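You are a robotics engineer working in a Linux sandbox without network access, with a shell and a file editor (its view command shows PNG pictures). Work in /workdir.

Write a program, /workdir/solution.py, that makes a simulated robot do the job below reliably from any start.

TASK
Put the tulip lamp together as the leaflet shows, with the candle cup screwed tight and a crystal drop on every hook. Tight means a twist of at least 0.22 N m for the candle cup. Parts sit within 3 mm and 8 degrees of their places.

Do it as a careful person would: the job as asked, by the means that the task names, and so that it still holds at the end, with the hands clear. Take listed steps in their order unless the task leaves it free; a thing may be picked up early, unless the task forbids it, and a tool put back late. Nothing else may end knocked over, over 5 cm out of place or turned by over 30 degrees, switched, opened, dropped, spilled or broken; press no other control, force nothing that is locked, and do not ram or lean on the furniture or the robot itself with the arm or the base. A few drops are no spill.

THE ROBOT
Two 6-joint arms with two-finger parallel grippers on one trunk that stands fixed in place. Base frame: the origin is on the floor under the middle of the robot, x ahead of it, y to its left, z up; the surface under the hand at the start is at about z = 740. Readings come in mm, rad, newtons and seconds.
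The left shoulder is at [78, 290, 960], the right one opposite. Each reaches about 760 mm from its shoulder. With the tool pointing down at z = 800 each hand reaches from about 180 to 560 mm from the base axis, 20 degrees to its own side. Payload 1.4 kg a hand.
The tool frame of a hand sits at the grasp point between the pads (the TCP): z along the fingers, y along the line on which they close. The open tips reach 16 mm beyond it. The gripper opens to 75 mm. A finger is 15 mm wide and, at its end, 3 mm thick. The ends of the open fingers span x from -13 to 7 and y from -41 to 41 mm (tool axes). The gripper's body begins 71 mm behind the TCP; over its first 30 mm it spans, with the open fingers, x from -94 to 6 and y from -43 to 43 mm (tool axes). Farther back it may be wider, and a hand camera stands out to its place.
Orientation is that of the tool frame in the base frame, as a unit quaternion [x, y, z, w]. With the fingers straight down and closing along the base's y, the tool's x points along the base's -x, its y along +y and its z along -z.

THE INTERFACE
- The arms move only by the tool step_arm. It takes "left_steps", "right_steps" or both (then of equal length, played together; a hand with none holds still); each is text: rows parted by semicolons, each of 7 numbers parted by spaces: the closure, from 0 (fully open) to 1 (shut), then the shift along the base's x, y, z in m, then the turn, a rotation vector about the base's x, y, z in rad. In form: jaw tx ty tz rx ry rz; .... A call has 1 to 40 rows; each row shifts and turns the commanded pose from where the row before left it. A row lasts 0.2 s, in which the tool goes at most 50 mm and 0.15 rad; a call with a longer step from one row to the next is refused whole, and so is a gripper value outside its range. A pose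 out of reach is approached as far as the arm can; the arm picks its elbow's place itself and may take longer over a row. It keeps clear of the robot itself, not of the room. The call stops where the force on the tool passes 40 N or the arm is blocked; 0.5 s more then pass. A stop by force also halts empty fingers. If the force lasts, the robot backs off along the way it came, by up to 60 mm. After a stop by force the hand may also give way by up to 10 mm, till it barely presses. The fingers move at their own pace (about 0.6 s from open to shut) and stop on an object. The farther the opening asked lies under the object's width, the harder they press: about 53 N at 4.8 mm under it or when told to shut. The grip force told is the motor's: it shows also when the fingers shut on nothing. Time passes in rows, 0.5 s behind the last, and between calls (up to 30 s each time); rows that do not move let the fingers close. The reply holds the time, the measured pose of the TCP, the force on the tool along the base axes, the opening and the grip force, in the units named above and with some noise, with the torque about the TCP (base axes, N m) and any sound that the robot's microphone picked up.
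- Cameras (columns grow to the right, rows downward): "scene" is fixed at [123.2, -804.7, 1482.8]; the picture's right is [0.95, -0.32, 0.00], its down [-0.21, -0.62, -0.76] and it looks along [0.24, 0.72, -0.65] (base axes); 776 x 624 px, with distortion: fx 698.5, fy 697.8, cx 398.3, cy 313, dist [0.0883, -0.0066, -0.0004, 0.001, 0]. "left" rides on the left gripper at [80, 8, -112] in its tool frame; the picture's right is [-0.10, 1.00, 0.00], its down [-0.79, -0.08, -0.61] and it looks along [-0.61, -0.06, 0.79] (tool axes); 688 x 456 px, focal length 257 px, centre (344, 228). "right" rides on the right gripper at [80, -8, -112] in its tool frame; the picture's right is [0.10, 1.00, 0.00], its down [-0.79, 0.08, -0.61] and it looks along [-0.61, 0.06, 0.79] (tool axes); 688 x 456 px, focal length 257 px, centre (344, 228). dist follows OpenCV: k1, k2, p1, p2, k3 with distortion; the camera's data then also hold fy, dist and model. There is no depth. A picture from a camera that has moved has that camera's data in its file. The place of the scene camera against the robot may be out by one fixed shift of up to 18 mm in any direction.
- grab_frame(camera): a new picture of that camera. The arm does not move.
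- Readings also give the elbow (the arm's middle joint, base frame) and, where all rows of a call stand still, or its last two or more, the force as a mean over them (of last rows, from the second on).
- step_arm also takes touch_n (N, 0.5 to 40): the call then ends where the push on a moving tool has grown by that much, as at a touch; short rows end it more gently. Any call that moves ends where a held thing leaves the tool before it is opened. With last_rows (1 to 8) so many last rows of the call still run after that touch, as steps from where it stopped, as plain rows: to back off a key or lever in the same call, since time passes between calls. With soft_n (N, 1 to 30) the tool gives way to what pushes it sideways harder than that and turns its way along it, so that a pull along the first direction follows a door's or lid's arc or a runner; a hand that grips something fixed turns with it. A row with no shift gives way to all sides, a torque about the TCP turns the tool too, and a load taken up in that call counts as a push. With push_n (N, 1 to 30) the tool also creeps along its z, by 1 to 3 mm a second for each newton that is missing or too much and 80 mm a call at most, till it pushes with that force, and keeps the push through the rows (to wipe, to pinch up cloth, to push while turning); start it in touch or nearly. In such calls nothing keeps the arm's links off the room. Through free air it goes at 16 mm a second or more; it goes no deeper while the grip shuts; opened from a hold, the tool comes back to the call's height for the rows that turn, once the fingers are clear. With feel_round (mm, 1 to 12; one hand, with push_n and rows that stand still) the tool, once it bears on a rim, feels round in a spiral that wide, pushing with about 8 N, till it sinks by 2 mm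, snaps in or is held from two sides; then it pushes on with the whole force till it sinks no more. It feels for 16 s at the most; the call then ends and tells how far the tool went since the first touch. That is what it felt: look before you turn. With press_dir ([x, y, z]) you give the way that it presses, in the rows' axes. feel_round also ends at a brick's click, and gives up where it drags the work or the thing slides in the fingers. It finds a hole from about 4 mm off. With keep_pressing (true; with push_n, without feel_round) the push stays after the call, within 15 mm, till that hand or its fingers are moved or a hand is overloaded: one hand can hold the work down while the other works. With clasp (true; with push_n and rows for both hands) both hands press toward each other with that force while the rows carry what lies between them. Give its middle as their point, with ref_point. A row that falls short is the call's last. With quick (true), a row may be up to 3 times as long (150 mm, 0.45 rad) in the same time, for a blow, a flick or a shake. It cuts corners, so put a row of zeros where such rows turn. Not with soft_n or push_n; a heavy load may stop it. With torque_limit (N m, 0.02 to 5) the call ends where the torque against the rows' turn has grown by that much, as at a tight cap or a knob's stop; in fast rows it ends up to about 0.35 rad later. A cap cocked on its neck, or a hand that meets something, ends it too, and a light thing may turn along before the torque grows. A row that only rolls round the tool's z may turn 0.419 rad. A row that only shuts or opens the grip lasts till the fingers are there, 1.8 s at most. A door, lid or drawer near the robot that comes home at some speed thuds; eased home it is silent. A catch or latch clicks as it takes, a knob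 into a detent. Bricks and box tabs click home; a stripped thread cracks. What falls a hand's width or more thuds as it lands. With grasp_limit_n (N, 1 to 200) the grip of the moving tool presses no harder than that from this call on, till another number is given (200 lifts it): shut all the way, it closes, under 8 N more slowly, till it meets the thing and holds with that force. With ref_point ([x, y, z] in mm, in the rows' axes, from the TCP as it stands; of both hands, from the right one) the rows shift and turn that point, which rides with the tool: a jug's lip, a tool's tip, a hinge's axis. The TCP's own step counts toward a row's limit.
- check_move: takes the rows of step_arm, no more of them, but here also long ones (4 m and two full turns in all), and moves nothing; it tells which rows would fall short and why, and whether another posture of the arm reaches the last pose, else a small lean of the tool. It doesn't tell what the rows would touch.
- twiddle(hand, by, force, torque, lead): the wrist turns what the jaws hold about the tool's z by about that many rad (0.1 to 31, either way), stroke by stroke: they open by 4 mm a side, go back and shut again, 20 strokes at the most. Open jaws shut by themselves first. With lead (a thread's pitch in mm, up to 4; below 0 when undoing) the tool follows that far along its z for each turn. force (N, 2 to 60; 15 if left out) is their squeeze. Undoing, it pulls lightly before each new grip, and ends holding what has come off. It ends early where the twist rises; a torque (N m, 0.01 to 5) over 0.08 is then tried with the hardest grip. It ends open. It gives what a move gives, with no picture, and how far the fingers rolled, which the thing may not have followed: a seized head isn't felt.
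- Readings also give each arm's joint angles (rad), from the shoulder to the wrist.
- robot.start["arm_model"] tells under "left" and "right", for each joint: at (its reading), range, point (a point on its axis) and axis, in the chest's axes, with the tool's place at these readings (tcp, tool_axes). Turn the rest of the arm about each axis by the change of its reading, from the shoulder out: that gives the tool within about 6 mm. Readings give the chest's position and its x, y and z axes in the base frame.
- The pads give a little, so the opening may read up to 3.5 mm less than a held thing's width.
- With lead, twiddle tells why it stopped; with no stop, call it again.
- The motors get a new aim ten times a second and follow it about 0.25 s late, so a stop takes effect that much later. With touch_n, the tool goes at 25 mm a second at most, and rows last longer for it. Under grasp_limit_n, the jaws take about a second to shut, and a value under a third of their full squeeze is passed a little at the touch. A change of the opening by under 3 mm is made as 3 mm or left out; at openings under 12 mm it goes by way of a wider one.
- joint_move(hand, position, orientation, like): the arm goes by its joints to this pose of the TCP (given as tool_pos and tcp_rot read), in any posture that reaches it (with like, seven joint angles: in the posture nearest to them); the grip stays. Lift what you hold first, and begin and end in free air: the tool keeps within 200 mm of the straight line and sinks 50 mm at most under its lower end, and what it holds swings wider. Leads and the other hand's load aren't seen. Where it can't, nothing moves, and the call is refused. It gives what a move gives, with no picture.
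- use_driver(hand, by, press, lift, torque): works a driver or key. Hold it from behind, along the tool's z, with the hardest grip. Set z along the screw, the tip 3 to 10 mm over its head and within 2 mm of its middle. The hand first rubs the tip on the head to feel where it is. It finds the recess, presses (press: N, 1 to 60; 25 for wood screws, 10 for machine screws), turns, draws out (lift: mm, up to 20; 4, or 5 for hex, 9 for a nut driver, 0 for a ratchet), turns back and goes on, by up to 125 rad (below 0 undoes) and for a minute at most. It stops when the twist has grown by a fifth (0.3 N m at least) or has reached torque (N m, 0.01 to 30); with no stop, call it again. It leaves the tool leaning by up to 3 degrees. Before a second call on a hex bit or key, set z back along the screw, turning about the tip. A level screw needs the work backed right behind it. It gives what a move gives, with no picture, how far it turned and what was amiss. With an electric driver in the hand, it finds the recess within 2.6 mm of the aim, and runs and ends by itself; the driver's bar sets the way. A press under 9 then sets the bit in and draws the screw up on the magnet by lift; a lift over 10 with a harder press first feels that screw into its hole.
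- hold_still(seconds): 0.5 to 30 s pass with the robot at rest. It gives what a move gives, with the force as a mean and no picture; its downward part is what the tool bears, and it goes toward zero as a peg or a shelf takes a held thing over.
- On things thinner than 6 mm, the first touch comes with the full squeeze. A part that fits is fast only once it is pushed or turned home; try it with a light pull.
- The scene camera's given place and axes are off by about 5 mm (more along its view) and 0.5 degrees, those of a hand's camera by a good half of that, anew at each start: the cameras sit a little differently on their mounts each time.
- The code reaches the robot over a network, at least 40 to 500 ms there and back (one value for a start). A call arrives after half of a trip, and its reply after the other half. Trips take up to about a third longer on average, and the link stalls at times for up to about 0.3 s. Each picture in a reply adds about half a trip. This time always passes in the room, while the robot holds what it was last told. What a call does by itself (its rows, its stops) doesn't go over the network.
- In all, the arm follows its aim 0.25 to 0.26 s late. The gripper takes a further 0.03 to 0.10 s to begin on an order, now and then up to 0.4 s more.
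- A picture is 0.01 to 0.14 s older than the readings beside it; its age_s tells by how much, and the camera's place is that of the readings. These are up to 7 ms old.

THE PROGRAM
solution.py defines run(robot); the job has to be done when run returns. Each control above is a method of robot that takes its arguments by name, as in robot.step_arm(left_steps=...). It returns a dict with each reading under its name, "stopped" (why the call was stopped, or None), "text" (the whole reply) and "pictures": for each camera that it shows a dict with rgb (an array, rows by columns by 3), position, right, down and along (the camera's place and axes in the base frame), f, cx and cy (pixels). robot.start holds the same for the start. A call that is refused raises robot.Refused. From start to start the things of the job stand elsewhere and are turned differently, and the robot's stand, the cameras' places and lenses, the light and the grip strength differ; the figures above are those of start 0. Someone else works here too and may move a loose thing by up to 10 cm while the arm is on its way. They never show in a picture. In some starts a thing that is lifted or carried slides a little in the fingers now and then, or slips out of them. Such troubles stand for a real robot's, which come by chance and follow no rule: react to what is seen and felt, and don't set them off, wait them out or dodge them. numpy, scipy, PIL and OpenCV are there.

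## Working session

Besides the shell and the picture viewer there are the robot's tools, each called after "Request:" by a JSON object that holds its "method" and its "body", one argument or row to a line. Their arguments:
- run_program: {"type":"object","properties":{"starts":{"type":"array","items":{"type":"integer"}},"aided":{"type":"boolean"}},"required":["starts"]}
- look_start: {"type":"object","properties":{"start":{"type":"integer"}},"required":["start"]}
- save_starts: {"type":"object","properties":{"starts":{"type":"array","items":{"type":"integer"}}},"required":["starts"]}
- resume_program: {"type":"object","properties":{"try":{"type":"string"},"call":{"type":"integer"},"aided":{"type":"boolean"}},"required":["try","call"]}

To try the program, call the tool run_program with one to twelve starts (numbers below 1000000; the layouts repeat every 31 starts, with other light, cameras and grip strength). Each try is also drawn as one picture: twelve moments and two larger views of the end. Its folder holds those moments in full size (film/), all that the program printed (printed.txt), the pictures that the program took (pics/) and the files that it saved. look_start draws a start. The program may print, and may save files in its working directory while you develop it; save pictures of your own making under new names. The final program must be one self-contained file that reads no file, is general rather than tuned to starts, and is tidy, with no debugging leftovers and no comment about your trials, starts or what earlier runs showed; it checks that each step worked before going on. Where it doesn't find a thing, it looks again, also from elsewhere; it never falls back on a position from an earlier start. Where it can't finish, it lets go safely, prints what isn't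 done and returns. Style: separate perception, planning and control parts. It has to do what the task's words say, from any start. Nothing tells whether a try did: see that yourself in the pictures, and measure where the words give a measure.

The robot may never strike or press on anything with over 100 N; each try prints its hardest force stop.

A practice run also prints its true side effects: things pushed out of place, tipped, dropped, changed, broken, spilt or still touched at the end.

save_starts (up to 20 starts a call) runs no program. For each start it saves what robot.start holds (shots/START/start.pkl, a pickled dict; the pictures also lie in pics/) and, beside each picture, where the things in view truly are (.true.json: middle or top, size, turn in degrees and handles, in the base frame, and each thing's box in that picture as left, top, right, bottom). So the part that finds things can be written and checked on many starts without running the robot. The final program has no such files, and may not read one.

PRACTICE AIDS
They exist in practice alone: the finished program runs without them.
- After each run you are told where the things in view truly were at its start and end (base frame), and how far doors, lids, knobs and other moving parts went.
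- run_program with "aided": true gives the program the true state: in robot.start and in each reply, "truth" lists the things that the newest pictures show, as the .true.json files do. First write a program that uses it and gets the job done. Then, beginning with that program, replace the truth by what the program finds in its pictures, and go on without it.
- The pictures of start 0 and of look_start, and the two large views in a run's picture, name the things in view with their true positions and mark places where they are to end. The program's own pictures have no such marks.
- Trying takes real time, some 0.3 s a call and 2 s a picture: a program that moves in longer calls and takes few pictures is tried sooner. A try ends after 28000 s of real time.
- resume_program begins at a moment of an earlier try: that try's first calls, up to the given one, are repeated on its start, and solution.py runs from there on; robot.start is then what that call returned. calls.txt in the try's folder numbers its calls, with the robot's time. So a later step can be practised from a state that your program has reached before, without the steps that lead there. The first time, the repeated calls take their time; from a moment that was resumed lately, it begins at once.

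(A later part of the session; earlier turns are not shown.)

```bash
cd /workdir && cat src/10_geometry.py src/20_shapes.py
```

```text
# ======================================================================
# Geometry
# ======================================================================

def skew(v):
    return np.array([[0, -v[2], v[1]], [v[2], 0, -v[0]], [-v[1], v[0], 0.0]])


def cross(a, b):
    return np.array([a[1] * b[2] - a[2] * b[1], a[2] * b[0] - a[0] * b[2], a[0] * b[1] - a[1] * b[0]])


def unit(v):
    v = np.asarray(v, float)
    return v / np.maximum(np.linalg.norm(v, axis=-1, keepdims=True), 1e-12)


def wrap(angle, period=2 * np.pi):
    return (angle + period / 2) % period - period / 2


def heading(v):
    return float(np.arctan2(v[1], v[0]))


def level(azimuth):
    """The level unit vector with this heading."""
    return np.array([np.cos(azimuth), np.sin(azimuth), 0.0])


def angle_about(axis, a, b):
    """The turn round a unit axis that leads from vector a toward vector b."""
    return np.arctan2(axis @ cross(a, b), a @ b - (a @ axis) * (b @ axis))


def nearest_rotation(matrix):
    return Rotation.from_matrix(np.array(matrix, float)).as_matrix()


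def rotation(vector):
    return cv2.Rodrigues(np.asarray(vector, float))[0]


def rotation_vector(R):
    v = np.array([R[2, 1] - R[1, 2], R[0, 2] - R[2, 0], R[1, 0] - R[0, 1]]) / 2
    sine, cosine = np.sqrt(v @ v), (R[0, 0] + R[1, 1] + R[2, 2] - 1) / 2
    if cosine < -0.99:
        return Rotation.from_matrix(R).as_rotvec()
    return v * (np.arctan2(sine, cosine) / sine) if sine > 1e-9 else v


def pose(position=(0, 0, 0), R=None):
    T = np.eye(4)
    T[:3, 3] = position
    if R is not None:
        T[:3, :3] = R
    return T


def upright(x, y, yaw=0.0, z=TABLE_Z):
    return pose((x, y, z), rotation(UP * yaw))


def inverse(T):
    return pose(-T[:3, :3].T @ T[:3, 3], T[:3, :3].T)


def adjoint(T):
    """Carries a twist (shift, turn) from a frame's own axes and origin into those of its parent."""
    result = np.zeros((6, 6))
    result[:3, :3] = result[3:, 3:] = T[:3, :3]
    result[:3, 3:] = skew(T[:3, 3]) @ T[:3, :3]
    return result


def apply(T, points):
    return np.asarray(points, float) @ T[:3, :3].T + T[:3, 3]


def shifted(T, shift):
    return pose(T[:3, 3] + shift, T[:3, :3])


def turned(T, vector, about):
    """The pose turned by a rotation vector round a point."""
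    R = rotation(vector)
    return pose(about + R @ (T[:3, 3] - about), R @ T[:3, :3])


def difference(A, B):
    """The shift and the turn, in base axes, that lead from pose A to pose B."""
    return np.r_[B[:3, 3] - A[:3, 3], rotation_vector(B[:3, :3] @ A[:3, :3].T)]


def blend(A, B, share):
    d = difference(A, B) * share
    return pose(A[:3, 3] + d[:3], rotation(d[3:]) @ A[:3, :3])


def lean(T):
    """The angle between a pose's z and the vertical."""
    return float(np.arccos(np.clip(T[2, 2], -1, 1)))


def tool_axes(azimuth, tilt, roll=0.0):
    """Fingers tilted from straight down toward a heading, then rolled round themselves."""
    return (rotation(UP * azimuth) @ rotation([0, -tilt, 0]) @ np.diag([-1.0, 1, -1])
            @ rotation(UP * roll))


# ======================================================================
# Shapes: what the parts look like and which room they take
# ======================================================================

PLAIN, RED, BRASS, PALE, WAX, GLASS, BEECH, BLACK, WALNUT = range(9)

# Points on an outline, with its direction there, a vector toward its outer side, the
# materials on both sides and, for a wire, its radius.
Outline = namedtuple("Outline", "point along out inner outer radius")


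def outline(point, along, out, inner, outer=PLAIN, radius=0.0):
    n = len(point)
    return Outline(point, np.broadcast_to(along, (n, 3)), np.broadcast_to(out, (n, 3)),
                   np.broadcast_to(inner, n), np.broadcast_to(outer, n), np.broadcast_to(radius, n))


def joined(outlines):
    outlines = list(outlines) or [outline(np.zeros((0, 3)), UP, UP, PLAIN)]
    return Outline(*(np.concatenate(field) for field in zip(*outlines)))


def chosen(lines, which):
    return Outline(*(field[which] for field in lines))


def spread(lengths, spacing):
    """Sample pieces of these lengths: for each sample its piece, and its share of the way."""
    counts = np.maximum(np.round(np.asarray(lengths) / spacing), 1).astype(int)
    piece = np.repeat(np.arange(len(counts)), counts)
    return piece, (np.arange(len(piece)) - (np.cumsum(counts) - counts)[piece] + 0.5) / counts[piece]


class Lathe:
    """A body of revolution round z.

    The profile runs counter-clockwise in the (r, z) plane. Its rows are (r, z, material of the
    band that begins there, whether that circle shows as a line).
    """

    def __init__(self, rows):
        rows = np.array(rows, float)
        self.r, self.z = rows[:, 0], rows[:, 1]
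        self.material, self.crease = rows[:-1, 2].astype(int), rows[:, 3] > 0
        self.dr, self.dz = np.diff(self.r), np.diff(self.z)
        self.length = np.hypot(self.dr, self.dz)
        self.nr, self.nz = self.dz / self.length, -self.dr / self.length

    def outline(self, eye, spacing):
        return joined([self._flanks(eye, spacing), self._circles(eye, spacing)])

    def _flanks(self, eye, spacing):
        """The straight lines where the bands turn away from the eye."""
        with np.errstate(all="ignore"):
            cosine = (self.r[:-1] - self.nz * (eye[2] - self.z[:-1]) / self.nr) / np.hypot(*eye[:2])
        bands = np.flatnonzero((np.abs(cosine) < 1) & (self.nr > 0) & (self.length > spacing / 2))
        piece, share = spread(self.length[bands], spacing)
        k, share = np.tile(bands[piece], 2), np.tile(share, 2)
        angle = heading(eye) + np.repeat([1, -1], len(piece)) * np.arccos(cosine[k])
        radial = np.c_[np.cos(angle), np.sin(angle), 0 * angle]

        def mix(r, z):
            return radial * r[:, None] + UP * z[:, None]
        return outline(mix(self.r[k] + share * self.dr[k], self.z[k] + share * self.dz[k]),
                       mix(self.dr[k], self.dz[k]), mix(self.nr[k], self.nz[k]), self.material[k])

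    def _circles(self, eye, spacing):
        """The arcs between two bands that bound the picture of the body or show as lines."""
        corners = 1 + np.flatnonzero(self.r[1:-1] > 0)
        piece, share = spread(2 * np.pi * self.r[corners], spacing)
        b = corners[piece]
        a = b - 1
        radial = np.c_[np.cos(2 * np.pi * share), np.sin(2 * np.pi * share), 0 * share]

        def mix(r, z):
            return radial * r[:, None] + UP * z[:, None]
        point = mix(self.r[b], self.z[b])
        sight = unit(eye - point)
        normal_a, normal_b = mix(self.nr[a], self.nz[a]), mix(self.nr[b], self.nz[b])
        sees_a, sees_b = (normal_a * sight).sum(1) > 0, (normal_b * sight).sum(1) > 0
        rim = (sees_a != sees_b) & (self.dr[a] * self.dz[b] - self.dz[a] * self.dr[b] > 0)
        line = sees_a & sees_b & self.crease[b]
        out = np.where(rim[:, None], normal_a + normal_b, mix(self.dr[b], self.dz[b]))
        lines = outline(point, np.cross(UP, radial), out, np.where(sees_a, self.material[a], self.material[b]),
                        np.where(rim, PLAIN, self.material[b]))
        return chosen(lines, rim | line)

    def hides(self, eye, points):
        ray = (points - eye)[:, None, :]
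        reach = 1 - 1.5 / np.linalg.norm(ray, axis=2)
        dz = np.where(np.abs(self.dz) < 0.02, 0.02, self.dz)
        slope = self.dr / dz
        r0, r1 = self.r[:-1] + slope * (eye[2] - self.z[:-1]) - 0.1, slope * ray[..., 2]
        a = ray[..., 0] ** 2 + ray[..., 1] ** 2 - r1 ** 2
        b = ray[..., 0] * eye[0] + ray[..., 1] * eye[1] - r0 * r1
        c = eye[0] ** 2 + eye[1] ** 2 - r0 ** 2
        hidden = np.zeros(len(points), bool)
        with np.errstate(all="ignore"):
            root = np.sqrt(b * b - a * c)
            for t in ((-b - root) / a, (-b + root) / a):
                share = (eye[2] + t * ray[..., 2] - self.z[:-1]) / dz
                hidden |= ((t > 0) & (t < reach) & (share >= 0) & (share <= 1)).any(1)
        return hidden

    def distance(self, points):
        """The signed distance of points from the surface."""
        r = np.hypot(points[:, 0], points[:, 1])[:, None] - self.r[:-1]
        z = points[:, 2:] - self.z[:-1]
        share = np.clip((r * self.dr + z * self.dz) / self.length ** 2, 0, 1)
        gap = np.hypot(r - share * self.dr, z - share * self.dz).min(1)
        with np.errstate(all="ignore"):
            crossings = (((z >= 0) != (z >= self.dz)) & (r < z * self.dr / self.dz)).sum(1)
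        return np.where(crossings % 2 == 1, -gap, gap)

    def cloud(self, spacing):
        piece, share = spread(self.length, spacing)
        r = np.r_[self.r[piece] + share * self.dr[piece], self.r.max()]
        z = np.r_[self.z[piece] + share * self.dz[piece], self.z[self.r.argmax()]]
        ring, share = spread(2 * np.pi * r, spacing)
        return np.c_[r[ring] * np.cos(2 * np.pi * share), r[ring] * np.sin(2 * np.pi * share), z[ring]]


class Block:
    """A convex body, given by its corners."""

    def __init__(self, corners, material=PLAIN):
        self.corners, self.material = np.array(corners, float), material
        hull = ConvexHull(self.corners)
        self.planes = np.unique(hull.equations.round(6), axis=0)
        edges = [(np.intersect1d(hull.simplices[i], hull.simplices[j]), hull.equations[[i, j], :3])
                 for i, others in enumerate(hull.neighbors) for j in others
                 if i < j and hull.equations[i, :3] @ hull.equations[j, :3] < 0.9999]
        self.ends = self.corners[np.array([ends for ends, _ in edges])]
        self.normals = np.array([normals for _, normals in edges])
        self.along = self.ends[:, 1] - self.ends[:, 0]

    def _edge_points(self, spacing):
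        k, share = spread(np.linalg.norm(self.along, axis=1), spacing)
        return k, self.ends[k, 0] + share[:, None] * self.along[k]

    def outline(self, eye, spacing):
        k, point = self._edge_points(spacing if self.material == GLASS else 2 * spacing)
        seen = (np.einsum("nij,nj->ni", self.normals[k], eye - point) > 0).sum(1)
        lines = outline(point, self.along[k], self.normals[k].sum(1), self.material,
                        np.where(seen == 2, self.material, PLAIN))
        return chosen(lines, seen > 0)

    def hides(self, eye, points):
        ray = points - eye
        height, rate = self.planes[:, :3] @ eye + self.planes[:, 3] + 0.2, ray @ self.planes[:, :3].T
        t = -height / np.where(np.abs(rate) < 1e-9, 1e-9, rate)
        enter = np.where(rate < -1e-9, t, 0).max(1)
        leave = np.where(rate >= -1e-9, t, 1).min(1)
        return np.maximum(enter, 0) < np.minimum(leave, 1)

    def distance(self, points):
        return (points @ self.planes[:, :3].T + self.planes[:, 3]).max(1)

    def cloud(self, spacing):
        return np.r_[self.corners, self._edge_points(spacing)[1]]


def box(low, high, material=PLAIN):
    return Block([(x, y, z) for x in (low[0], high[0]) for y in (low[1], high[1]) for z in (low[2], high[2])],
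                 material)


def slab(section, half_width, material):
    """A prism along y with this (x, z) section."""
    return Block([(x, y, z) for x, z in section for y in (-half_width, half_width)], material)


class Wires:
    """Thin bent rods, each given by its corner points."""

    def __init__(self, paths, radius, material):
        self.starts = np.concatenate([np.array(path, float)[:-1] for path in paths])
        self.along = np.concatenate([np.diff(np.array(path, float), axis=0) for path in paths])
        self.length = np.linalg.norm(self.along, axis=1)
        self.radius, self.material = radius, material

    def _points(self, spacing):
        k, share = spread(self.length, spacing)
        return k, self.starts[k] + share[:, None] * self.along[k]

    def outline(self, eye, spacing):
        k, point = self._points(spacing * 0.6)
        out = np.cross(unit(self.along[k]), unit(point - eye))
        lines = outline(point, self.along[k], out, self.material, radius=self.radius)
        return chosen(lines, np.linalg.norm(out, axis=1) > 0.35)

    def hides(self, eye, points):
        return np.zeros(len(points), bool)

    def distance(self, points):
        offset = points[:, None] - self.starts
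        share = np.clip((offset * self.along).sum(2) / self.length ** 2, 0, 1)
        return np.linalg.norm(offset - share[..., None] * self.along, axis=2).min(1) - self.radius

    def cloud(self, spacing):
        return np.r_[self._points(spacing)[1], self.starts + self.along]


class Borders(Wires):
    """Lines along which a material ends, each with the direction that points away from it."""

    def __init__(self, paths, outward, material):
        super().__init__(paths, 0.0, material)
        self.outward = np.repeat(np.array(outward, float), [len(path) - 1 for path in paths], axis=0)

    def outline(self, eye, spacing):
        k, point = self._points(spacing * 0.6)
        return outline(point, self.along[k], self.outward[k], self.material)


class Shape:
    """A rigid thing made of such pieces."""

    def __init__(self, *pieces, spacing=12.0):
        self.pieces = pieces
        self.cloud = np.concatenate([piece.cloud(spacing) for piece in pieces])
        self.middle = (self.cloud.min(0) + self.cloud.max(0)) / 2
        self.size = np.linalg.norm(self.cloud - self.middle, axis=1).max() + spacing / 3

    def outline(self, eye, spacing):
        return joined(piece.outline(eye, spacing) for piece in self.pieces)

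    def hides(self, eye, points):
        ray = points - eye
        share = np.clip(ray @ (self.middle - eye) / (ray * ray).sum(1), 0, 1)
        near = np.linalg.norm(eye + share[:, None] * ray - self.middle, axis=1) < self.size
        hidden = np.zeros(len(points), bool)
        if near.any():
            hidden[near] = np.any([piece.hides(eye, points[near]) for piece in self.pieces], axis=0)
        return hidden

    def distance(self, points, within=60.0):
        """Signed distances from the surface; those over `within` are only lower bounds."""
        gap = np.linalg.norm(points - self.middle, axis=1) - self.size
        near = gap < within
        if near.any():
            gap[near] = np.min([piece.distance(points[near]) for piece in self.pieces], axis=0)
        return gap
```

```bash
cd /workdir && cat src/30_vision.py src/35_search.py
```

```text
# ======================================================================
# Perception: fitting shapes to the edges in pictures
# ======================================================================

class Unknowns:
    """Some numbers to be estimated, scaled so that each is a priori within about 1 of zero."""

    def __init__(self, count):
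        self.value = np.zeros(count)


class Belief:
    """A joint Gaussian over the unknowns that outlast a picture."""

    def __init__(self):
        self.unknowns, self.covariance = [], np.zeros((0, 0))


class Frame:
    """An uncertain pose: a mean, relative to a parent, moved by a twist that is linear in unknowns."""

    def __init__(self, mean, spread=(0,) * 6, parent=None, axes=None):
        self.seat(mean, spread, parent, axes)

    def seat(self, mean, spread, parent=None, axes=None):
        """Begin anew from this mean. The spread is of shifts and turns in `axes`, else in its own."""
        self.mean, self.parent = mean, parent
        self.basis = np.diag(np.asarray(spread, float))[:, np.flatnonzero(spread)]
        if axes is not None:
            self.basis = adjoint(inverse(mean) @ axes) @ self.basis
        self.unknowns = Unknowns(self.basis.shape[1])

    def local(self):
        twist = self.basis @ self.unknowns.value
        return self.mean @ pose(twist[:3], rotation(twist[3:]))

    def world(self):
        return self.local() if self.parent is None else self.parent.world() @ self.local()

    def all_unknowns(self):
        return [self.unknowns] + (self.parent.all_unknowns() if self.parent else [])

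    def jacobian(self, columns, count):
        """How the unknowns move the frame, as twists about the origin of the base."""
        J = np.zeros((6, count)) if self.parent is None else self.parent.jacobian(columns, count)
        T = self.world()
        R = T[:3, :3] @ self.local()[:3, :3].T @ self.mean[:3, :3]
        J[:, columns[self.unknowns]] += adjoint(pose(T[:3, 3], R)) @ self.basis
        return J


class Body:
    """A shape at a frame. One that isn't `fitted` only hides others."""

    def __init__(self, name, shape, frame, fitted=True):
        self.name, self.shape, self.frame, self.fitted = name, shape, frame, fitted


def ramp(x, low, high):
    return np.clip((x - low) / (high - low), 0, 1)


def camera_pose(picture):
    axes = np.transpose([picture["right"], picture["down"], picture["along"]])
    return pose(picture["position"], nearest_rotation(axes))


class View:
    """A picture from an ideal pinhole camera, with a map of each material in it."""

    def __init__(self, picture, frame=None):
        rgb = picture["rgb"]
        self.f, self.centre = picture["f"], np.array([picture["cx"], picture["cy"]])
        if picture.get("dist") is not None:
            given = np.array([[self.f, 0, picture["cx"]], [0, picture.get("fy", self.f), picture["cy"]], [0, 0, 1]])
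            ideal = np.array([[self.f, 0, picture["cx"]], [0, self.f, picture["cy"]], [0, 0, 1]])
            rgb = cv2.undistort(rgb, given, np.asarray(picture["dist"], float), None, ideal)
        self.frame = frame or Frame(camera_pose(picture))
        self.rgb = cv2.GaussianBlur(rgb.astype(np.float32), (0, 0), 0.6)
        self.corner = np.array(rgb.shape[1::-1]) - 1
        self.maps = self._materials()
        self.screens = []

    def _materials(self):
        smooth = cv2.GaussianBlur(self.rgb, (0, 0), 0.5) + 4
        light = smooth.mean(2)
        u, v = np.log(smooth[..., 0] / smooth[..., 1]), np.log(smooth[..., 1] / smooth[..., 2])
        table = (u > 0.24) & (u < 0.6) & (np.abs(v - 1.1 * u) < 0.15) & (light > 20)
        table_light = np.median(light[table]) if table.sum() > 2000 else 60.0
        maps = np.zeros((WALNUT + 1,) + light.shape, np.float32)
        maps[WALNUT] = table
        maps[RED] = ramp(u - v, 0.15, 0.6)
        maps[BRASS] = ramp(v - 1.15 * u, 0.08, 0.4)
        maps[PALE] = ramp(u + v, 0.62, 0.3) * ramp(light / table_light, 0.6, 1.0)
        maps[WAX] = ramp(2 * u - v, 0.25, 0.13) * ramp(v, 0.45, 0.3) * ramp(light / table_light, 0.45, 0.9)
        maps[GLASS] = ramp(u + v, 0.55, 0.15)
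        maps[BEECH] = ramp(light / table_light, 0.7, 1.7) * ramp(u + v, 0.4, 0.55) * ramp(np.abs(v - 1.3 * u), 0.3, 0.15)
        maps[BLACK] = ramp(u + v, 0.5, 0.25) * ramp(light / table_light, 1.6, 1.1)
        return maps

    def project(self, points):
        local = apply(inverse(self.frame.world()), points)
        depth = np.maximum(local[..., 2], 1e-3)
        return self.centre + self.f * local[..., :2] / depth[..., None] - 0.5, local[..., 2]

    def visible_outline(self, body, others, spacing=3.0):
        """The part of a body's outline that shows, in its own frame, with pixels and normals."""
        T, eye = body.frame.world(), self.frame.world()[:3, 3]
        local_eye = apply(inverse(T), eye)
        scale = max(np.linalg.norm(local_eye - body.shape.middle), 80) / self.f
        lines = body.shape.outline(local_eye, spacing * scale)
        pixel, depth = self.project(apply(T, lines.point))
        lines = chosen(lines, (depth > 20) & (pixel > 3).all(1) & (pixel < self.corner - 3).all(1))
        world = apply(T, lines.point)
        pixel, depth = self.project(world)
        tangent = unit(self.project(apply(T, lines.point + 0.01 * unit(lines.along)))[0] - pixel)
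        normal = np.c_[tangent[:, 1], -tangent[:, 0]]
        outward = self.project(apply(T, lines.point + 0.01 * unit(lines.out)))[0] - pixel
        normal *= np.where((normal * outward).sum(1) < 0, -1, 1)[:, None]
        shows = ~body.shape.hides(local_eye, lines.point)
        for other in others + self.screens:
            tested, back = shows & (other is not body), inverse(other.frame.world())
            if other.name == "trunk" and tested.any():          # its place is known roughly, but it is grey all over
                tested &= sample(self.maps[GLASS], pixel[None])[0] > 0.5
            if tested.any():
                shows[tested] = ~other.shape.hides(apply(back, eye), apply(back, world[tested]))
        return chosen(lines, shows), pixel[shows], normal[shows], (lines.radius * self.f / depth)[shows]

    def find_edges(self, lines, pixel, normal, half_width, reach):
        """Along each normal, the offset of the edge that best suits the materials, and its strength."""
        pad = 2 * int(np.ceil(half_width.max())) + 6
        steps = np.arange(-2 * reach - pad, 2 * reach + pad + 1) / 2
        track = pixel[:, None] + steps[:, None] * normal[:, None]
        sideways = np.c_[-normal[:, 1], normal[:, 0]][:, None]
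        colour = np.mean([sample(self.rgb, track + k * sideways) for k in (-1, 0, 1)], axis=0)
        maps = np.array([sample(m, track) for m in self.maps[:WALNUT]])
        rows = np.arange(len(pixel))
        inner, outer = maps[lines.inner, rows], maps[lines.outer, rows]
        slope = np.zeros_like(colour)
        slope[:, 1:-1] = colour[:, 2:] - colour[:, :-2]
        light = cv2.blur(colour.mean(2), (13, 1)) + 20

        def at(values, offset):
            index = np.arange(pad, len(steps) - pad) + np.reshape(offset, (-1, 1))
            return values[rows[:, None], index]
        wire = (half_width > 0)[:, None]
        w = np.maximum(np.round(2 * half_width), 2).astype(int)
        step = np.linalg.norm(at(slope, 0), axis=2)
        ridge = np.sqrt(np.maximum(-(at(slope, -w) * at(slope, w)).sum(2), 0))
        response = np.where(wire, ridge, step)
        change = np.maximum(at(inner, -4) - at(inner, 4), at(outer, 4) - at(outer, -4))
        blind = ((lines.inner == lines.outer) | (lines.inner == PLAIN))[:, None]
        suits = np.where(wire, at(inner, 0) - (at(inner, -w - 4) + at(inner, w + 4)) / 3, np.where(blind, 0.4, change))
        unsure = np.where(wire | (lines.inner == GLASS)[:, None], 1, np.minimum(at(inner, -4), at(inner, 4)))
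        score = np.sqrt(np.minimum(response / at(light, 0), 0.5)) * (0.12 + 0.2 * unsure + np.maximum(suits, 0))
        offsets = steps[pad:-pad]
        peaks = np.zeros(response.shape, bool)
        peaks[:, 1:-1] = (response[:, 1:-1] >= response[:, :-2]) & (response[:, 1:-1] > response[:, 2:])
        best = np.clip(np.argmax(peaks * score * np.exp(-0.7 * (offsets / reach) ** 2), 1), 1, len(offsets) - 2)
        a, b, c = (response[rows, best + k] for k in (-1, 0, 1))
        fine = np.clip(0.25 * (a - c) / np.minimum(a - 2 * b + c, -1e-6), -0.25, 0.25)
        return offsets[best] + fine, peaks[rows, best] * ramp(score[rows, best], 0.07, 0.25)


def sample(image, pixels):
    return cv2.remap(image, pixels.astype(np.float32), None, cv2.INTER_LINEAR, borderMode=cv2.BORDER_REPLICATE)


Match = namedtuple("Match", "view body point normal target strength")


class Support(namedtuple("Support", "found total")):
    """How many points of an outline lie on an edge, of how many in sight."""

    def share(self):
        return self.found / max(self.total, 1)

    def weight(self):
        return self.found * self.share()

    def sure(self, share=0.4):
        return self.found >= 12 and self.share() > share

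    def doubtful(self):
        return self.total >= 10 and self.share() < 0.25


class Fit:
    """Moves cameras and bodies, within their priors, till the outlines lie on the pictures' edges."""

    PIXEL_NOISE = 1.0

    def __init__(self, views, bodies, belief=None, earlier=None):
        """With an earlier fit that wasn't committed, this one goes on from the same prior."""
        self.views, self.bodies = views, bodies
        self.belief = belief or Belief()
        frames = [item.frame for view in views for item in [view] + view.screens] + [body.frame for body in bodies]
        self.columns, self.count = {}, 0
        for unknowns in self.belief.unknowns + [u for frame in frames for u in frame.all_unknowns()]:
            if unknowns not in self.columns:
                self.columns[unknowns] = slice(self.count, self.count + len(unknowns.value))
                self.count += len(unknowns.value)
        known = len(self.belief.covariance)
        self.initial = self.values()
        self.prior_mean = np.r_[(earlier or self).initial[:known], np.zeros(self.count - known)]
        self.prior = np.eye(self.count)
        self.prior[:known, :known] = np.linalg.inv(self.belief.covariance)
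        self.matches, self.information = [], self.prior

    def values(self):
        return np.concatenate([unknowns.value for unknowns in self.columns])

    def assign(self, values):
        for unknowns, columns in self.columns.items():
            unknowns.value = values[columns].copy()

    def undo(self):
        self.assign(self.initial)

    def commit(self, lasting):
        """Leave what was learnt about these unknowns in the belief."""
        kept = [unknowns for unknowns in self.columns if unknowns in lasting]
        index = np.concatenate([np.arange(self.count)[self.columns[unknowns]] for unknowns in kept])
        self.belief.unknowns, self.belief.covariance = kept, np.linalg.inv(self.information)[np.ix_(index, index)]

    def run(self, reaches=(8, 5, 3, 2)):
        for reach in reaches:
            self.match(reach)
            for scale in (0.5, 0.3, 0.2):
                self.step(max(scale * reach, 0.5))
        return self

    def match(self, reach):
        self.matches = []
        for view in self.views:
            for body in self.bodies:
                if body.fitted:
                    lines, pixel, normal, half_width = view.visible_outline(body, self.bodies)
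                    if len(pixel) >= 4:
                        offset, strength = view.find_edges(lines, pixel, normal, half_width, reach)
                        self.matches.append(Match(view, body, lines.point, normal,
                                                  pixel + offset[:, None] * normal, strength))

    @staticmethod
    def residuals(match):
        world = apply(match.body.frame.world(), match.point)
        pixel, depth = match.view.project(world)
        return ((pixel - match.target) * match.normal).sum(1), world, pixel, depth

    def step(self, scale):
        H, g = self.prior.copy(), self.prior @ (self.values() - self.prior_mean)
        frames = {item.frame for match in self.matches for item in (match.view, match.body)}
        jacobians = {frame: frame.jacobian(self.columns, self.count) for frame in frames}
        for match in self.matches:
            view = match.view
            error, world, pixel, depth = self.residuals(match)
            weight = match.strength / (1 + (error / scale / 2) ** 2) ** 2 / self.PIXEL_NOISE ** 2
            inward = -((pixel + 0.5 - view.centre) * match.normal).sum(1)
            pull = (np.c_[view.f * match.normal, inward] / depth[:, None]) @ view.frame.world()[:3, :3].T
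            rows = np.c_[pull, np.cross(world, pull)]
            J = jacobians[match.body.frame] - jacobians[view.frame]
            used = np.flatnonzero(np.abs(J).any(0))
            J = J[:, used]
            H[np.ix_(used, used)] += J.T @ (rows.T * weight @ rows) @ J
            g[used] += J.T @ (rows.T @ (weight * error))
        self.assign(self.values() - np.linalg.solve(H, g))
        self.information = H

    def support(self, *bodies, beyond=0.0):
        """The support of the bodies' outlines, as far as they lie beyond a radius."""
        found = total = 0
        for match in self.matches:
            if match.body in bodies:
                counted = np.hypot(*match.point[:, :2].T) >= beyond
                found += (counted * match.strength * (np.abs(self.residuals(match)[0]) < 1.2)).sum()
                total += counted.sum()
        return Support(found, total)


# ======================================================================
# Perception: searching the table for a kind of thing
# ======================================================================

# The main material, how far inside and outside of the silhouette to test it, the turn after
# which the thing looks the same, and the step in which turns are tried.
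Looks = namedtuple("Looks", "material depth period step")
LOOKS = {
    "foot": Looks(RED, 9.0, 0, 0),
    "shade": Looks(RED, 7.0, 0, 0),
    "dish": Looks(BRASS, 7.0, 0, 0),
    "rack": Looks(BEECH, 11.0, 180 * DEG, 10 * DEG),
    "leaflet": Looks(PALE, 18.0, 360 * DEG, 7.5 * DEG),
    "stem": Looks(RED, 5.0, 0, 0),
    "cup": Looks(BRASS, 5.0, 0, 0),
    "block": Looks(BEECH, 7.0, 90 * DEG, 15 * DEG),
    "candle": Looks(WAX, 4.5, 0, 0),
}
DROP_LOOKS = Looks(GLASS, 4.0, 0, 0)
ELEVATION_STEP = 8 * DEG


def looks_of(kind, tilt):
    looks = LOOKS.get(kind, DROP_LOOKS)
    return looks._replace(period=360 * DEG, step=12 * DEG) if tilt % 180 else looks


@lru_cache(maxsize=None)
def silhouette_taps(kind, tilt, elevation, bearing):
    """Pairs of points just inside and outside the silhouette, for an eye toward +x."""
    shape, looks, T = SHAPES[kind], looks_of(kind, tilt), upright(0, 0, -bearing, 0) @ resting(kind, tilt)
    eye = shape.middle + (350 + shape.size) * np.array([np.cos(elevation), 0, np.sin(elevation)]) @ T[:3, :3]
    lines = shape.outline(eye, shape.size / 10)
    lines = chosen(lines, (lines.inner != PLAIN) & (lines.radius == 0))
    across = unit(np.cross(lines.along, lines.point - eye))
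    inner, outer = (np.r_[lines.point - side * across, lines.point + side * across] for side in (looks.depth, -looks.depth))
    good = shape.hides(eye, 3 * inner - 2 * eye) & ~shape.hides(eye, 3 * outer - 2 * eye)
    good = np.flatnonzero(good)[::max(good.sum() // 40, 1)]
    return tuple(apply(T, points[good]).astype(np.float32) for points in (inner, outer))


class Grid:
    """Places on the table at which things are looked for."""

    def __init__(self, low, high, spacing=6.0, z=TABLE_Z):
        self.spacing = spacing
        x, y = np.meshgrid(*(np.arange(a, b, spacing) for a, b in zip(low, high)), indexing="ij")
        self.shape = x.shape
        self.points = np.c_[x.ravel(), y.ravel(), np.full(x.size, z)]

    def widened(self, scores, radius):
        """The best score within a radius of each place."""
        size = 2 * int(radius / self.spacing) + 1
        disc = cv2.getStructuringElement(cv2.MORPH_ELLIPSE, (size, size))
        return cv2.dilate(scores.reshape(self.shape), disc).ravel()

    def distances(self, point):
        return np.hypot(*(self.points[:, :2] - point[:2]).T)


class TableTop:
    """The extent of the table: the hull of the places where the pictures show its wood."""

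    def __init__(self, views):
        self.grid = Grid((120, -760), (1120, 760), 8.0)
        votes = np.zeros(self.grid.shape)
        for view in views:
            pixels, depth = view.project(self.grid.points.reshape(self.grid.shape + (3,)))
            in_sight = (depth > 50) & (pixels > 0).all(2) & (pixels < view.corner).all(2)
            votes += in_sight * (sample(view.maps[WALNUT], pixels) - 0.7 * sample(view.maps[PALE], pixels))
        wood = cv2.morphologyEx(np.uint8(votes > 0.8), cv2.MORPH_OPEN, np.ones((5, 5)))
        patches = cv2.findContours(wood, cv2.RETR_EXTERNAL, cv2.CHAIN_APPROX_SIMPLE)[0]
        if not patches:
            raise Trouble("the table isn't in sight")
        corners = max(patches, key=cv2.contourArea)[:, 0, ::-1] * self.grid.spacing + self.grid.points[0, :2]
        self.sides = ConvexHull(corners).equations

    def margin(self, points):
        """How far points lie within the table's edge."""
        return -(np.asarray(points)[..., :2] @ self.sides[:, :2].T + self.sides[:, 2]).max(-1)


def unexplained(view, material, others):
    """A material's map without what the hands and the other things put into it."""
    image = view.maps[material].copy()
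    for body in list(others) + view.screens:
        for piece in body.shape.pieces * (body.name not in ("rack", "block")):
            pixels, depth = view.project(apply(body.frame.world(), piece.cloud(12.0)))
            if (depth > 20).sum() > 2:
                cv2.fillConvexPoly(image, cv2.convexHull(np.int32(pixels[depth > 20])), 0)
    return image


def material_at(view, image, places, toward, taps):
    """A material's map at these taps, for a thing at each place that faces `toward`."""
    camera = inverse(view.frame.world())
    axes = np.stack([toward, np.cross(UP, toward), np.broadcast_to(UP, toward.shape)], axis=1) @ camera[:3, :3].T
    local = apply(camera, places).astype(np.float32)[:, None] + taps @ axes.astype(np.float32)
    pixels = view.f * local[..., :2] / np.maximum(local[..., 2:], 1) + (view.centre - 0.5).astype(np.float32)
    return cv2.remap(image, pixels, None, cv2.INTER_LINEAR, borderMode=cv2.BORDER_CONSTANT)


def score_places(view, kind, tilt, grid, free, others):
    """How well a thing resting at each place would explain the picture, and its best turn there."""
    looks, middles = looks_of(kind, tilt), grid.points + apply(resting(kind, tilt), SHAPES[kind].middle) * UP
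    image = unexplained(view, looks.material, others) if tilt else view.maps[looks.material]
    sight = view.frame.world()[:3, 3] - middles
    toward = unit(sight * (1, 1, 0))
    bins = np.round(np.arcsin(unit(sight)[:, 2]) / ELEVATION_STEP).astype(int)
    pixel, depth = view.project(middles)
    border = SHAPES[kind].size * view.f / np.maximum(depth, 1)[:, None] / 2
    bins[~free | (depth < 90) | (pixel < -border).any(1) | (pixel > view.corner + border).any(1)] = 0
    scores, yaws = np.zeros(len(sight), np.float32), np.zeros(len(sight))
    bearings = np.arange(0, looks.period - 1e-6, looks.step) if looks.period else [0.0]
    for elevation, bearing in product(np.unique(bins[bins > 0]), bearings):
        k = np.flatnonzero(bins == elevation)
        if kind == "leaflet":                                   # it faces the robot
            k = k[toward[k] @ level(bearing) > np.cos(40 * DEG)]
        if not len(k):
            continue
        inner, outer = silhouette_taps(kind, tilt, elevation * ELEVATION_STEP, bearing)
        k = k[material_at(view, image, grid.points[k], toward[k], inner[::5]).mean(1) > 0.25]
        if len(k):
            inside, outside = (material_at(view, image, grid.points[k], toward[k], taps) for taps in (inner, outer))
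            score = (inside - outside).mean(1)
            better = score > scores[k]
            scores[k[better]] = score[better]
            yaws[k[better]] = np.arctan2(toward[k[better], 1], toward[k[better], 0]) - bearing
    return scores, yaws


def footprint_gaps(grid, kind, others):
    """For each place, how far a thing there would be from the other things."""
    radius = {"rack": 65.0, "leaflet": 60.0, "block": 30.0, "drop": 8.0}.get(kind) or SHAPES[kind].pieces[0].r.max()
    gaps = np.full(len(grid.points), np.inf)
    for body in others:
        local = apply(inverse(body.frame.world()), grid.points + 5 * UP)
        gaps = np.minimum(gaps, body.shape.distance(local, within=radius) - radius)
    return gaps


Sighting = namedtuple("Sighting", "view pose score")


def find_on_table(views, kind, grid, table, others, doubt, tilt=0):
    """The sightings of a thing that agree best, in views whose cameras may be off by `doubt` mm."""
    gaps, height = footprint_gaps(grid, kind, others), grid.points[0, 2]
    free = (gaps > -8) & ((gaps < 0) | (height == TABLE_Z)) & (table.margin(grid.points) > (40 if kind == "leaflet" else -10))
    maps = [score_places(view, kind, tilt, grid, free, others) for view in views]
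    votes = sum(grid.widened(np.maximum(scores - 0.2, 0) ** 2, doubt) for scores, _ in maps)
    near = grid.distances(grid.points[np.argmax(votes)]) <= doubt + grid.spacing
    sightings = []
    for view, (scores, yaws) in zip(views, maps):
        k = np.argmax(scores * near)
        if scores[k] > 0.3 and near[k]:
            sightings.append(Sighting(view, upright(*grid.points[k, :2], yaws[k], height), float(scores[k])))
    return sorted(sightings, key=lambda sighting: -sighting.score)
```

```bash
cd /workdir && awk 'length>120 {print FILENAME":"FNR": "$0}' src/*.py | sed 's#src/##'; sed -n 316,342p src/50_planning.py
```

```text
25_parts.py:14:                  (40, 57, PLAIN, 0), (38.5, 68, RED, 0), (33.2, 97, RED, 0), (35.5, 108, PLAIN, 0), (43.3, 118.5, BRASS, 1),
30_vision.py:97:         maps[BEECH] = ramp(light / table_light, 0.7, 1.7) * ramp(u + v, 0.4, 0.55) * ramp(np.abs(v - 1.3 * u), 0.3, 0.15)
35_search.py:36:     inner, outer = (np.r_[lines.point - side * across, lines.point + side * across] for side in (looks.depth, -looks.depth))
35_search.py:148:     free = (gaps > -8) & ((gaps < 0) | (height == TABLE_Z)) & (table.margin(grid.points) > (40 if kind == "leaflet" else -10))
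40_world.py:107:         return sorted(set(range(6)) - {self.hook_near(self.pose(name)) for name in self.carried_by("dish") if name != but_for})
40_world.py:182:         dish, drops = ([body for body in fit.bodies if body.name in names] for names in (["dish"], self.family("dish")[1:]))
40_world.py:237:             tries = [T @ upright(0, 0, turn, 0) @ resting(kind, tilt) @ spin for T in poses[:2] for turn in (0, np.pi) for spin in spins]
40_world.py:248:         """Look for a thing that rests on the table at one of these tilts, and enter it if it shows better than a rival."""
40_world.py:260:             return {"foot": [upright(0, 0, turn, z) for z in np.arange(SEATS[name], ENTRIES[name], 7)]} if name in SEATS else {}
40_world.py:264:         return {"rack": holes, "dish": [at_hook(upright(0, 0, k * 60 * DEG, 0), np.eye(3)) for k in self.free_hooks(name)]}
40_world.py:270:             T, support = self.best_pose(name, [self.pose(parent) @ each for each in poses], (2, 2, 3, 0.1, 0.1, 0.3), views)
40_world.py:282:         """If little shows of a standing thing, one of its edges may have been taken for another: try it to each side."""
40_world.py:293:         """The things on the table that are missing from their places, or that bear a wanted thing which isn't seen well."""
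50_planning.py:89:     return [q for a, b in zip(corners, corners[1:]) for q in np.linspace(a, b, int(joint_distance(a, b) / step) + 2)[1:]]
50_planning.py:195:     return [Hold(pinch_on_rim(swing, side), 26, 5, 0.5 * (swing / 30) ** 2) for swing in (0, 15, 30, -25) for side in (1, -1)]
50_planning.py:202:         return [Hold(hold_on_axis(56, tilt, (0, 0, 4)), 68, 37.5, abs(tilt - 40) / 50) for tilt in (15, 30, 40, 50, 60, 68)]
50_planning.py:204:         return [Hold(hold_on_axis(6.5, tilt, (tilt / 14, 0, 12.5)), 48, 32, (tilt / 40) ** 2) for tilt in range(0, 51, 10)]
50_planning.py:208:         return [Hold(hold_on_axis(52, tilt, (0, 0, 4)), 48, 20, abs(tilt - 35) / 50) for tilt in (15, 25, 35, 45, 55, 65)]
50_planning.py:278:     return np.any([shape.hides(apply(inverse(T), eye), apply(inverse(T), points)) for shape, T in solids], axis=0).mean()
50_planning.py:334:                           for tilt in FALLEN.get(kind, [])[:lying] for cost, spot in spots[:4] for turn in range(0, 360, 45)]
50_planning.py:338:         errands = [(cost + 2 * short, errand._replace(ways=[way._replace(goal=shifted(way.goal, short * UP)) for way in errand.ways]))
50_planning.py:340:         return cheapest(errands, lambda errand: self.put(errand, hand, hand.held.frame.local(), hand.hold.opening)[0])[1]
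50_planning.py:355:         errands = (self.fetching(other, name) for other in self.place.loose_parts(name) if self.without([other]).can_lift(name))
50_planning.py:359:         """The last parts, if the lamp with its drops would touch them or keep the hands off, were it this much nearer."""
50_planning.py:395:         return fallen_holds_of(kind) if rest_tilt(name, self.place.pose(name)) else holds_of(kind) + far_holds_of(kind) * far
50_planning.py:424:         hidden = max(share_hidden(apply(backed_off(tool, way), CAMERA_PLACE), points, TRUNK_SCREENS[:1]) for way in (0, STANDOFF))
50_planning.py:497:         """A posture from which a hand's camera sees these points well: looking down by `slope`, across a line of sight."""
50_planning.py:516:             return np.linalg.norm(sight) / 100 + 3 * alike + 1.5 * (unit(sight)[2] + 1.5 * slope) ** 2 + 0.5 * slopes.max()
50_planning.py:526:             return np.inf if hidden > 0.7 else 5 * hidden + 4 * share_hidden(eye, flanks, own) + crowding(clearance(q, 14), 14)
50_planning.py:557:         to_rack = reaches[np.argmin([np.linalg.norm(hand.base() - self.place.pose("rack")[:3, 3]) for hand in self.place.hands])]
60_control.py:37:         """The command to stay at a posture. Friction is left to bear part of a heavy load, as a long lag counts as a block."""
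70_skills.py:8: RESTS = [SURVEY[-1], (215, 460, 1040, 35, 10), (420, 440, 1100, 15, 40), (130, 490, 1060, 70, 10), (480, 300, 1130, 0, 55)]
70_skills.py:40:         if min(gap(a, b, ARM_GUARD) for a in needed for b in present_solids(other)) < 12 or not self.go(hand, postures[0]):
70_skills.py:100:             views += [self.place.view(hand) for stop in stops if not hand.held and self.go(hand, posture_at(hand, stop), 20)]
70_skills.py:108:             views = [place.view(hand, pictures[hand.name]) for hand in place.hands] + [place.view(None, pictures["scene"])]
70_skills.py:126:         """Bring the estimate up to date from these hands' cameras, above all of one thing. Returns each thing's support."""
70_skills.py:278:         """If a part can't be taken for the lamp as it is, make room round it, or put it down nearer, upright or turned."""
80_job.py:35:         return np.vstack([apply(self.place.pose("foot"), [(50, 0, 0), (-50, 0, 0)]), inverse(hand.held.frame.local())[:3, 3]])
80_job.py:86:             above, hover = self.on_axis(TOPS[name] + self.HOVER) @ pose(R=attitude), self.on_axis(entry + self.HOVER, turn)
80_job.py:105:         """Whether a part is past the entry. The socket hides the candle's end, so its depth is told by the hand's way."""
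80_job.py:215:         self.watch(hand, apply(place.hook(number), [(r, 0, z) for r, z in (valley, tip, tip + (8, 0), valley - (0, 25))]), way)
    def onto_hook(name, hooks):
        attitudes = [((twist / 9) ** 2 + tip / 8, rotation([0, tip * DEG, 0]) @ rotation(UP * (turn + twist) * DEG))
                     for turn in (0, 180) for twist in (0, -5, 5, -14, 14) for tip in (0, 7, 14)]
        return Errand(name, [Way(cost, at_hook(hook, attitude, HOOK[2] + (22, 1)), at_hook(hook, attitude))
                             for hook in hooks for cost, attitude in attitudes], ["dish"])

    def putting_down(self, name, hands, lying):
        """Errands, with their costs, that put a part where one of these hands reaches it well."""
        place, kind = self.place, kind_of(name)
        spots, room, reaches = self.free_spots(name)
        reach = np.min([reaches[place.hands.index(hand)] for hand in hands], axis=0)
        spots = spaced(spots, np.abs(reach - 410) / 60 + crampedness(room), 10)
        if kind == "drop":
            errands = [(abs(turn) / 30, self.lowered(name, place.pose("rack") @ hole, 30, ["rack"], (turn, turn + 180)))
                       for hole in place.free_holes(name) for turn in (0, 20, -20, 40, -40, 65, -65, 90)]
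        else:
            errands = [(cost, self.onto_table(name, spot)) for cost, spot in spots]
        return errands + [(cost + 3, self.lowered(name, upright(*spot[:2], turn * DEG) @ resting(kind, tilt), 30))
                          for tilt in FALLEN.get(kind, [])[:lying] for cost, spot in spots[:4] for turn in range(0, 360, 45)]

    def aside(self, hand):
        """The handiest errand that rids a hand of what it holds, if need be a little above the table, or None."""
        errands = [(cost + 2 * short, errand._replace(ways=[way._replace(goal=shifted(way.goal, short * UP)) for way in errand.ways]))
                   for cost, errand in self.putting_down(hand.held.name, [hand], True) for short in (0, 8, 16)]
        return cheapest(errands, lambda errand: self.put(errand, hand, hand.held.frame.local(), hand.hold.opening)[0])[1]

    def fetching(self, name, making_way_for=None):
```

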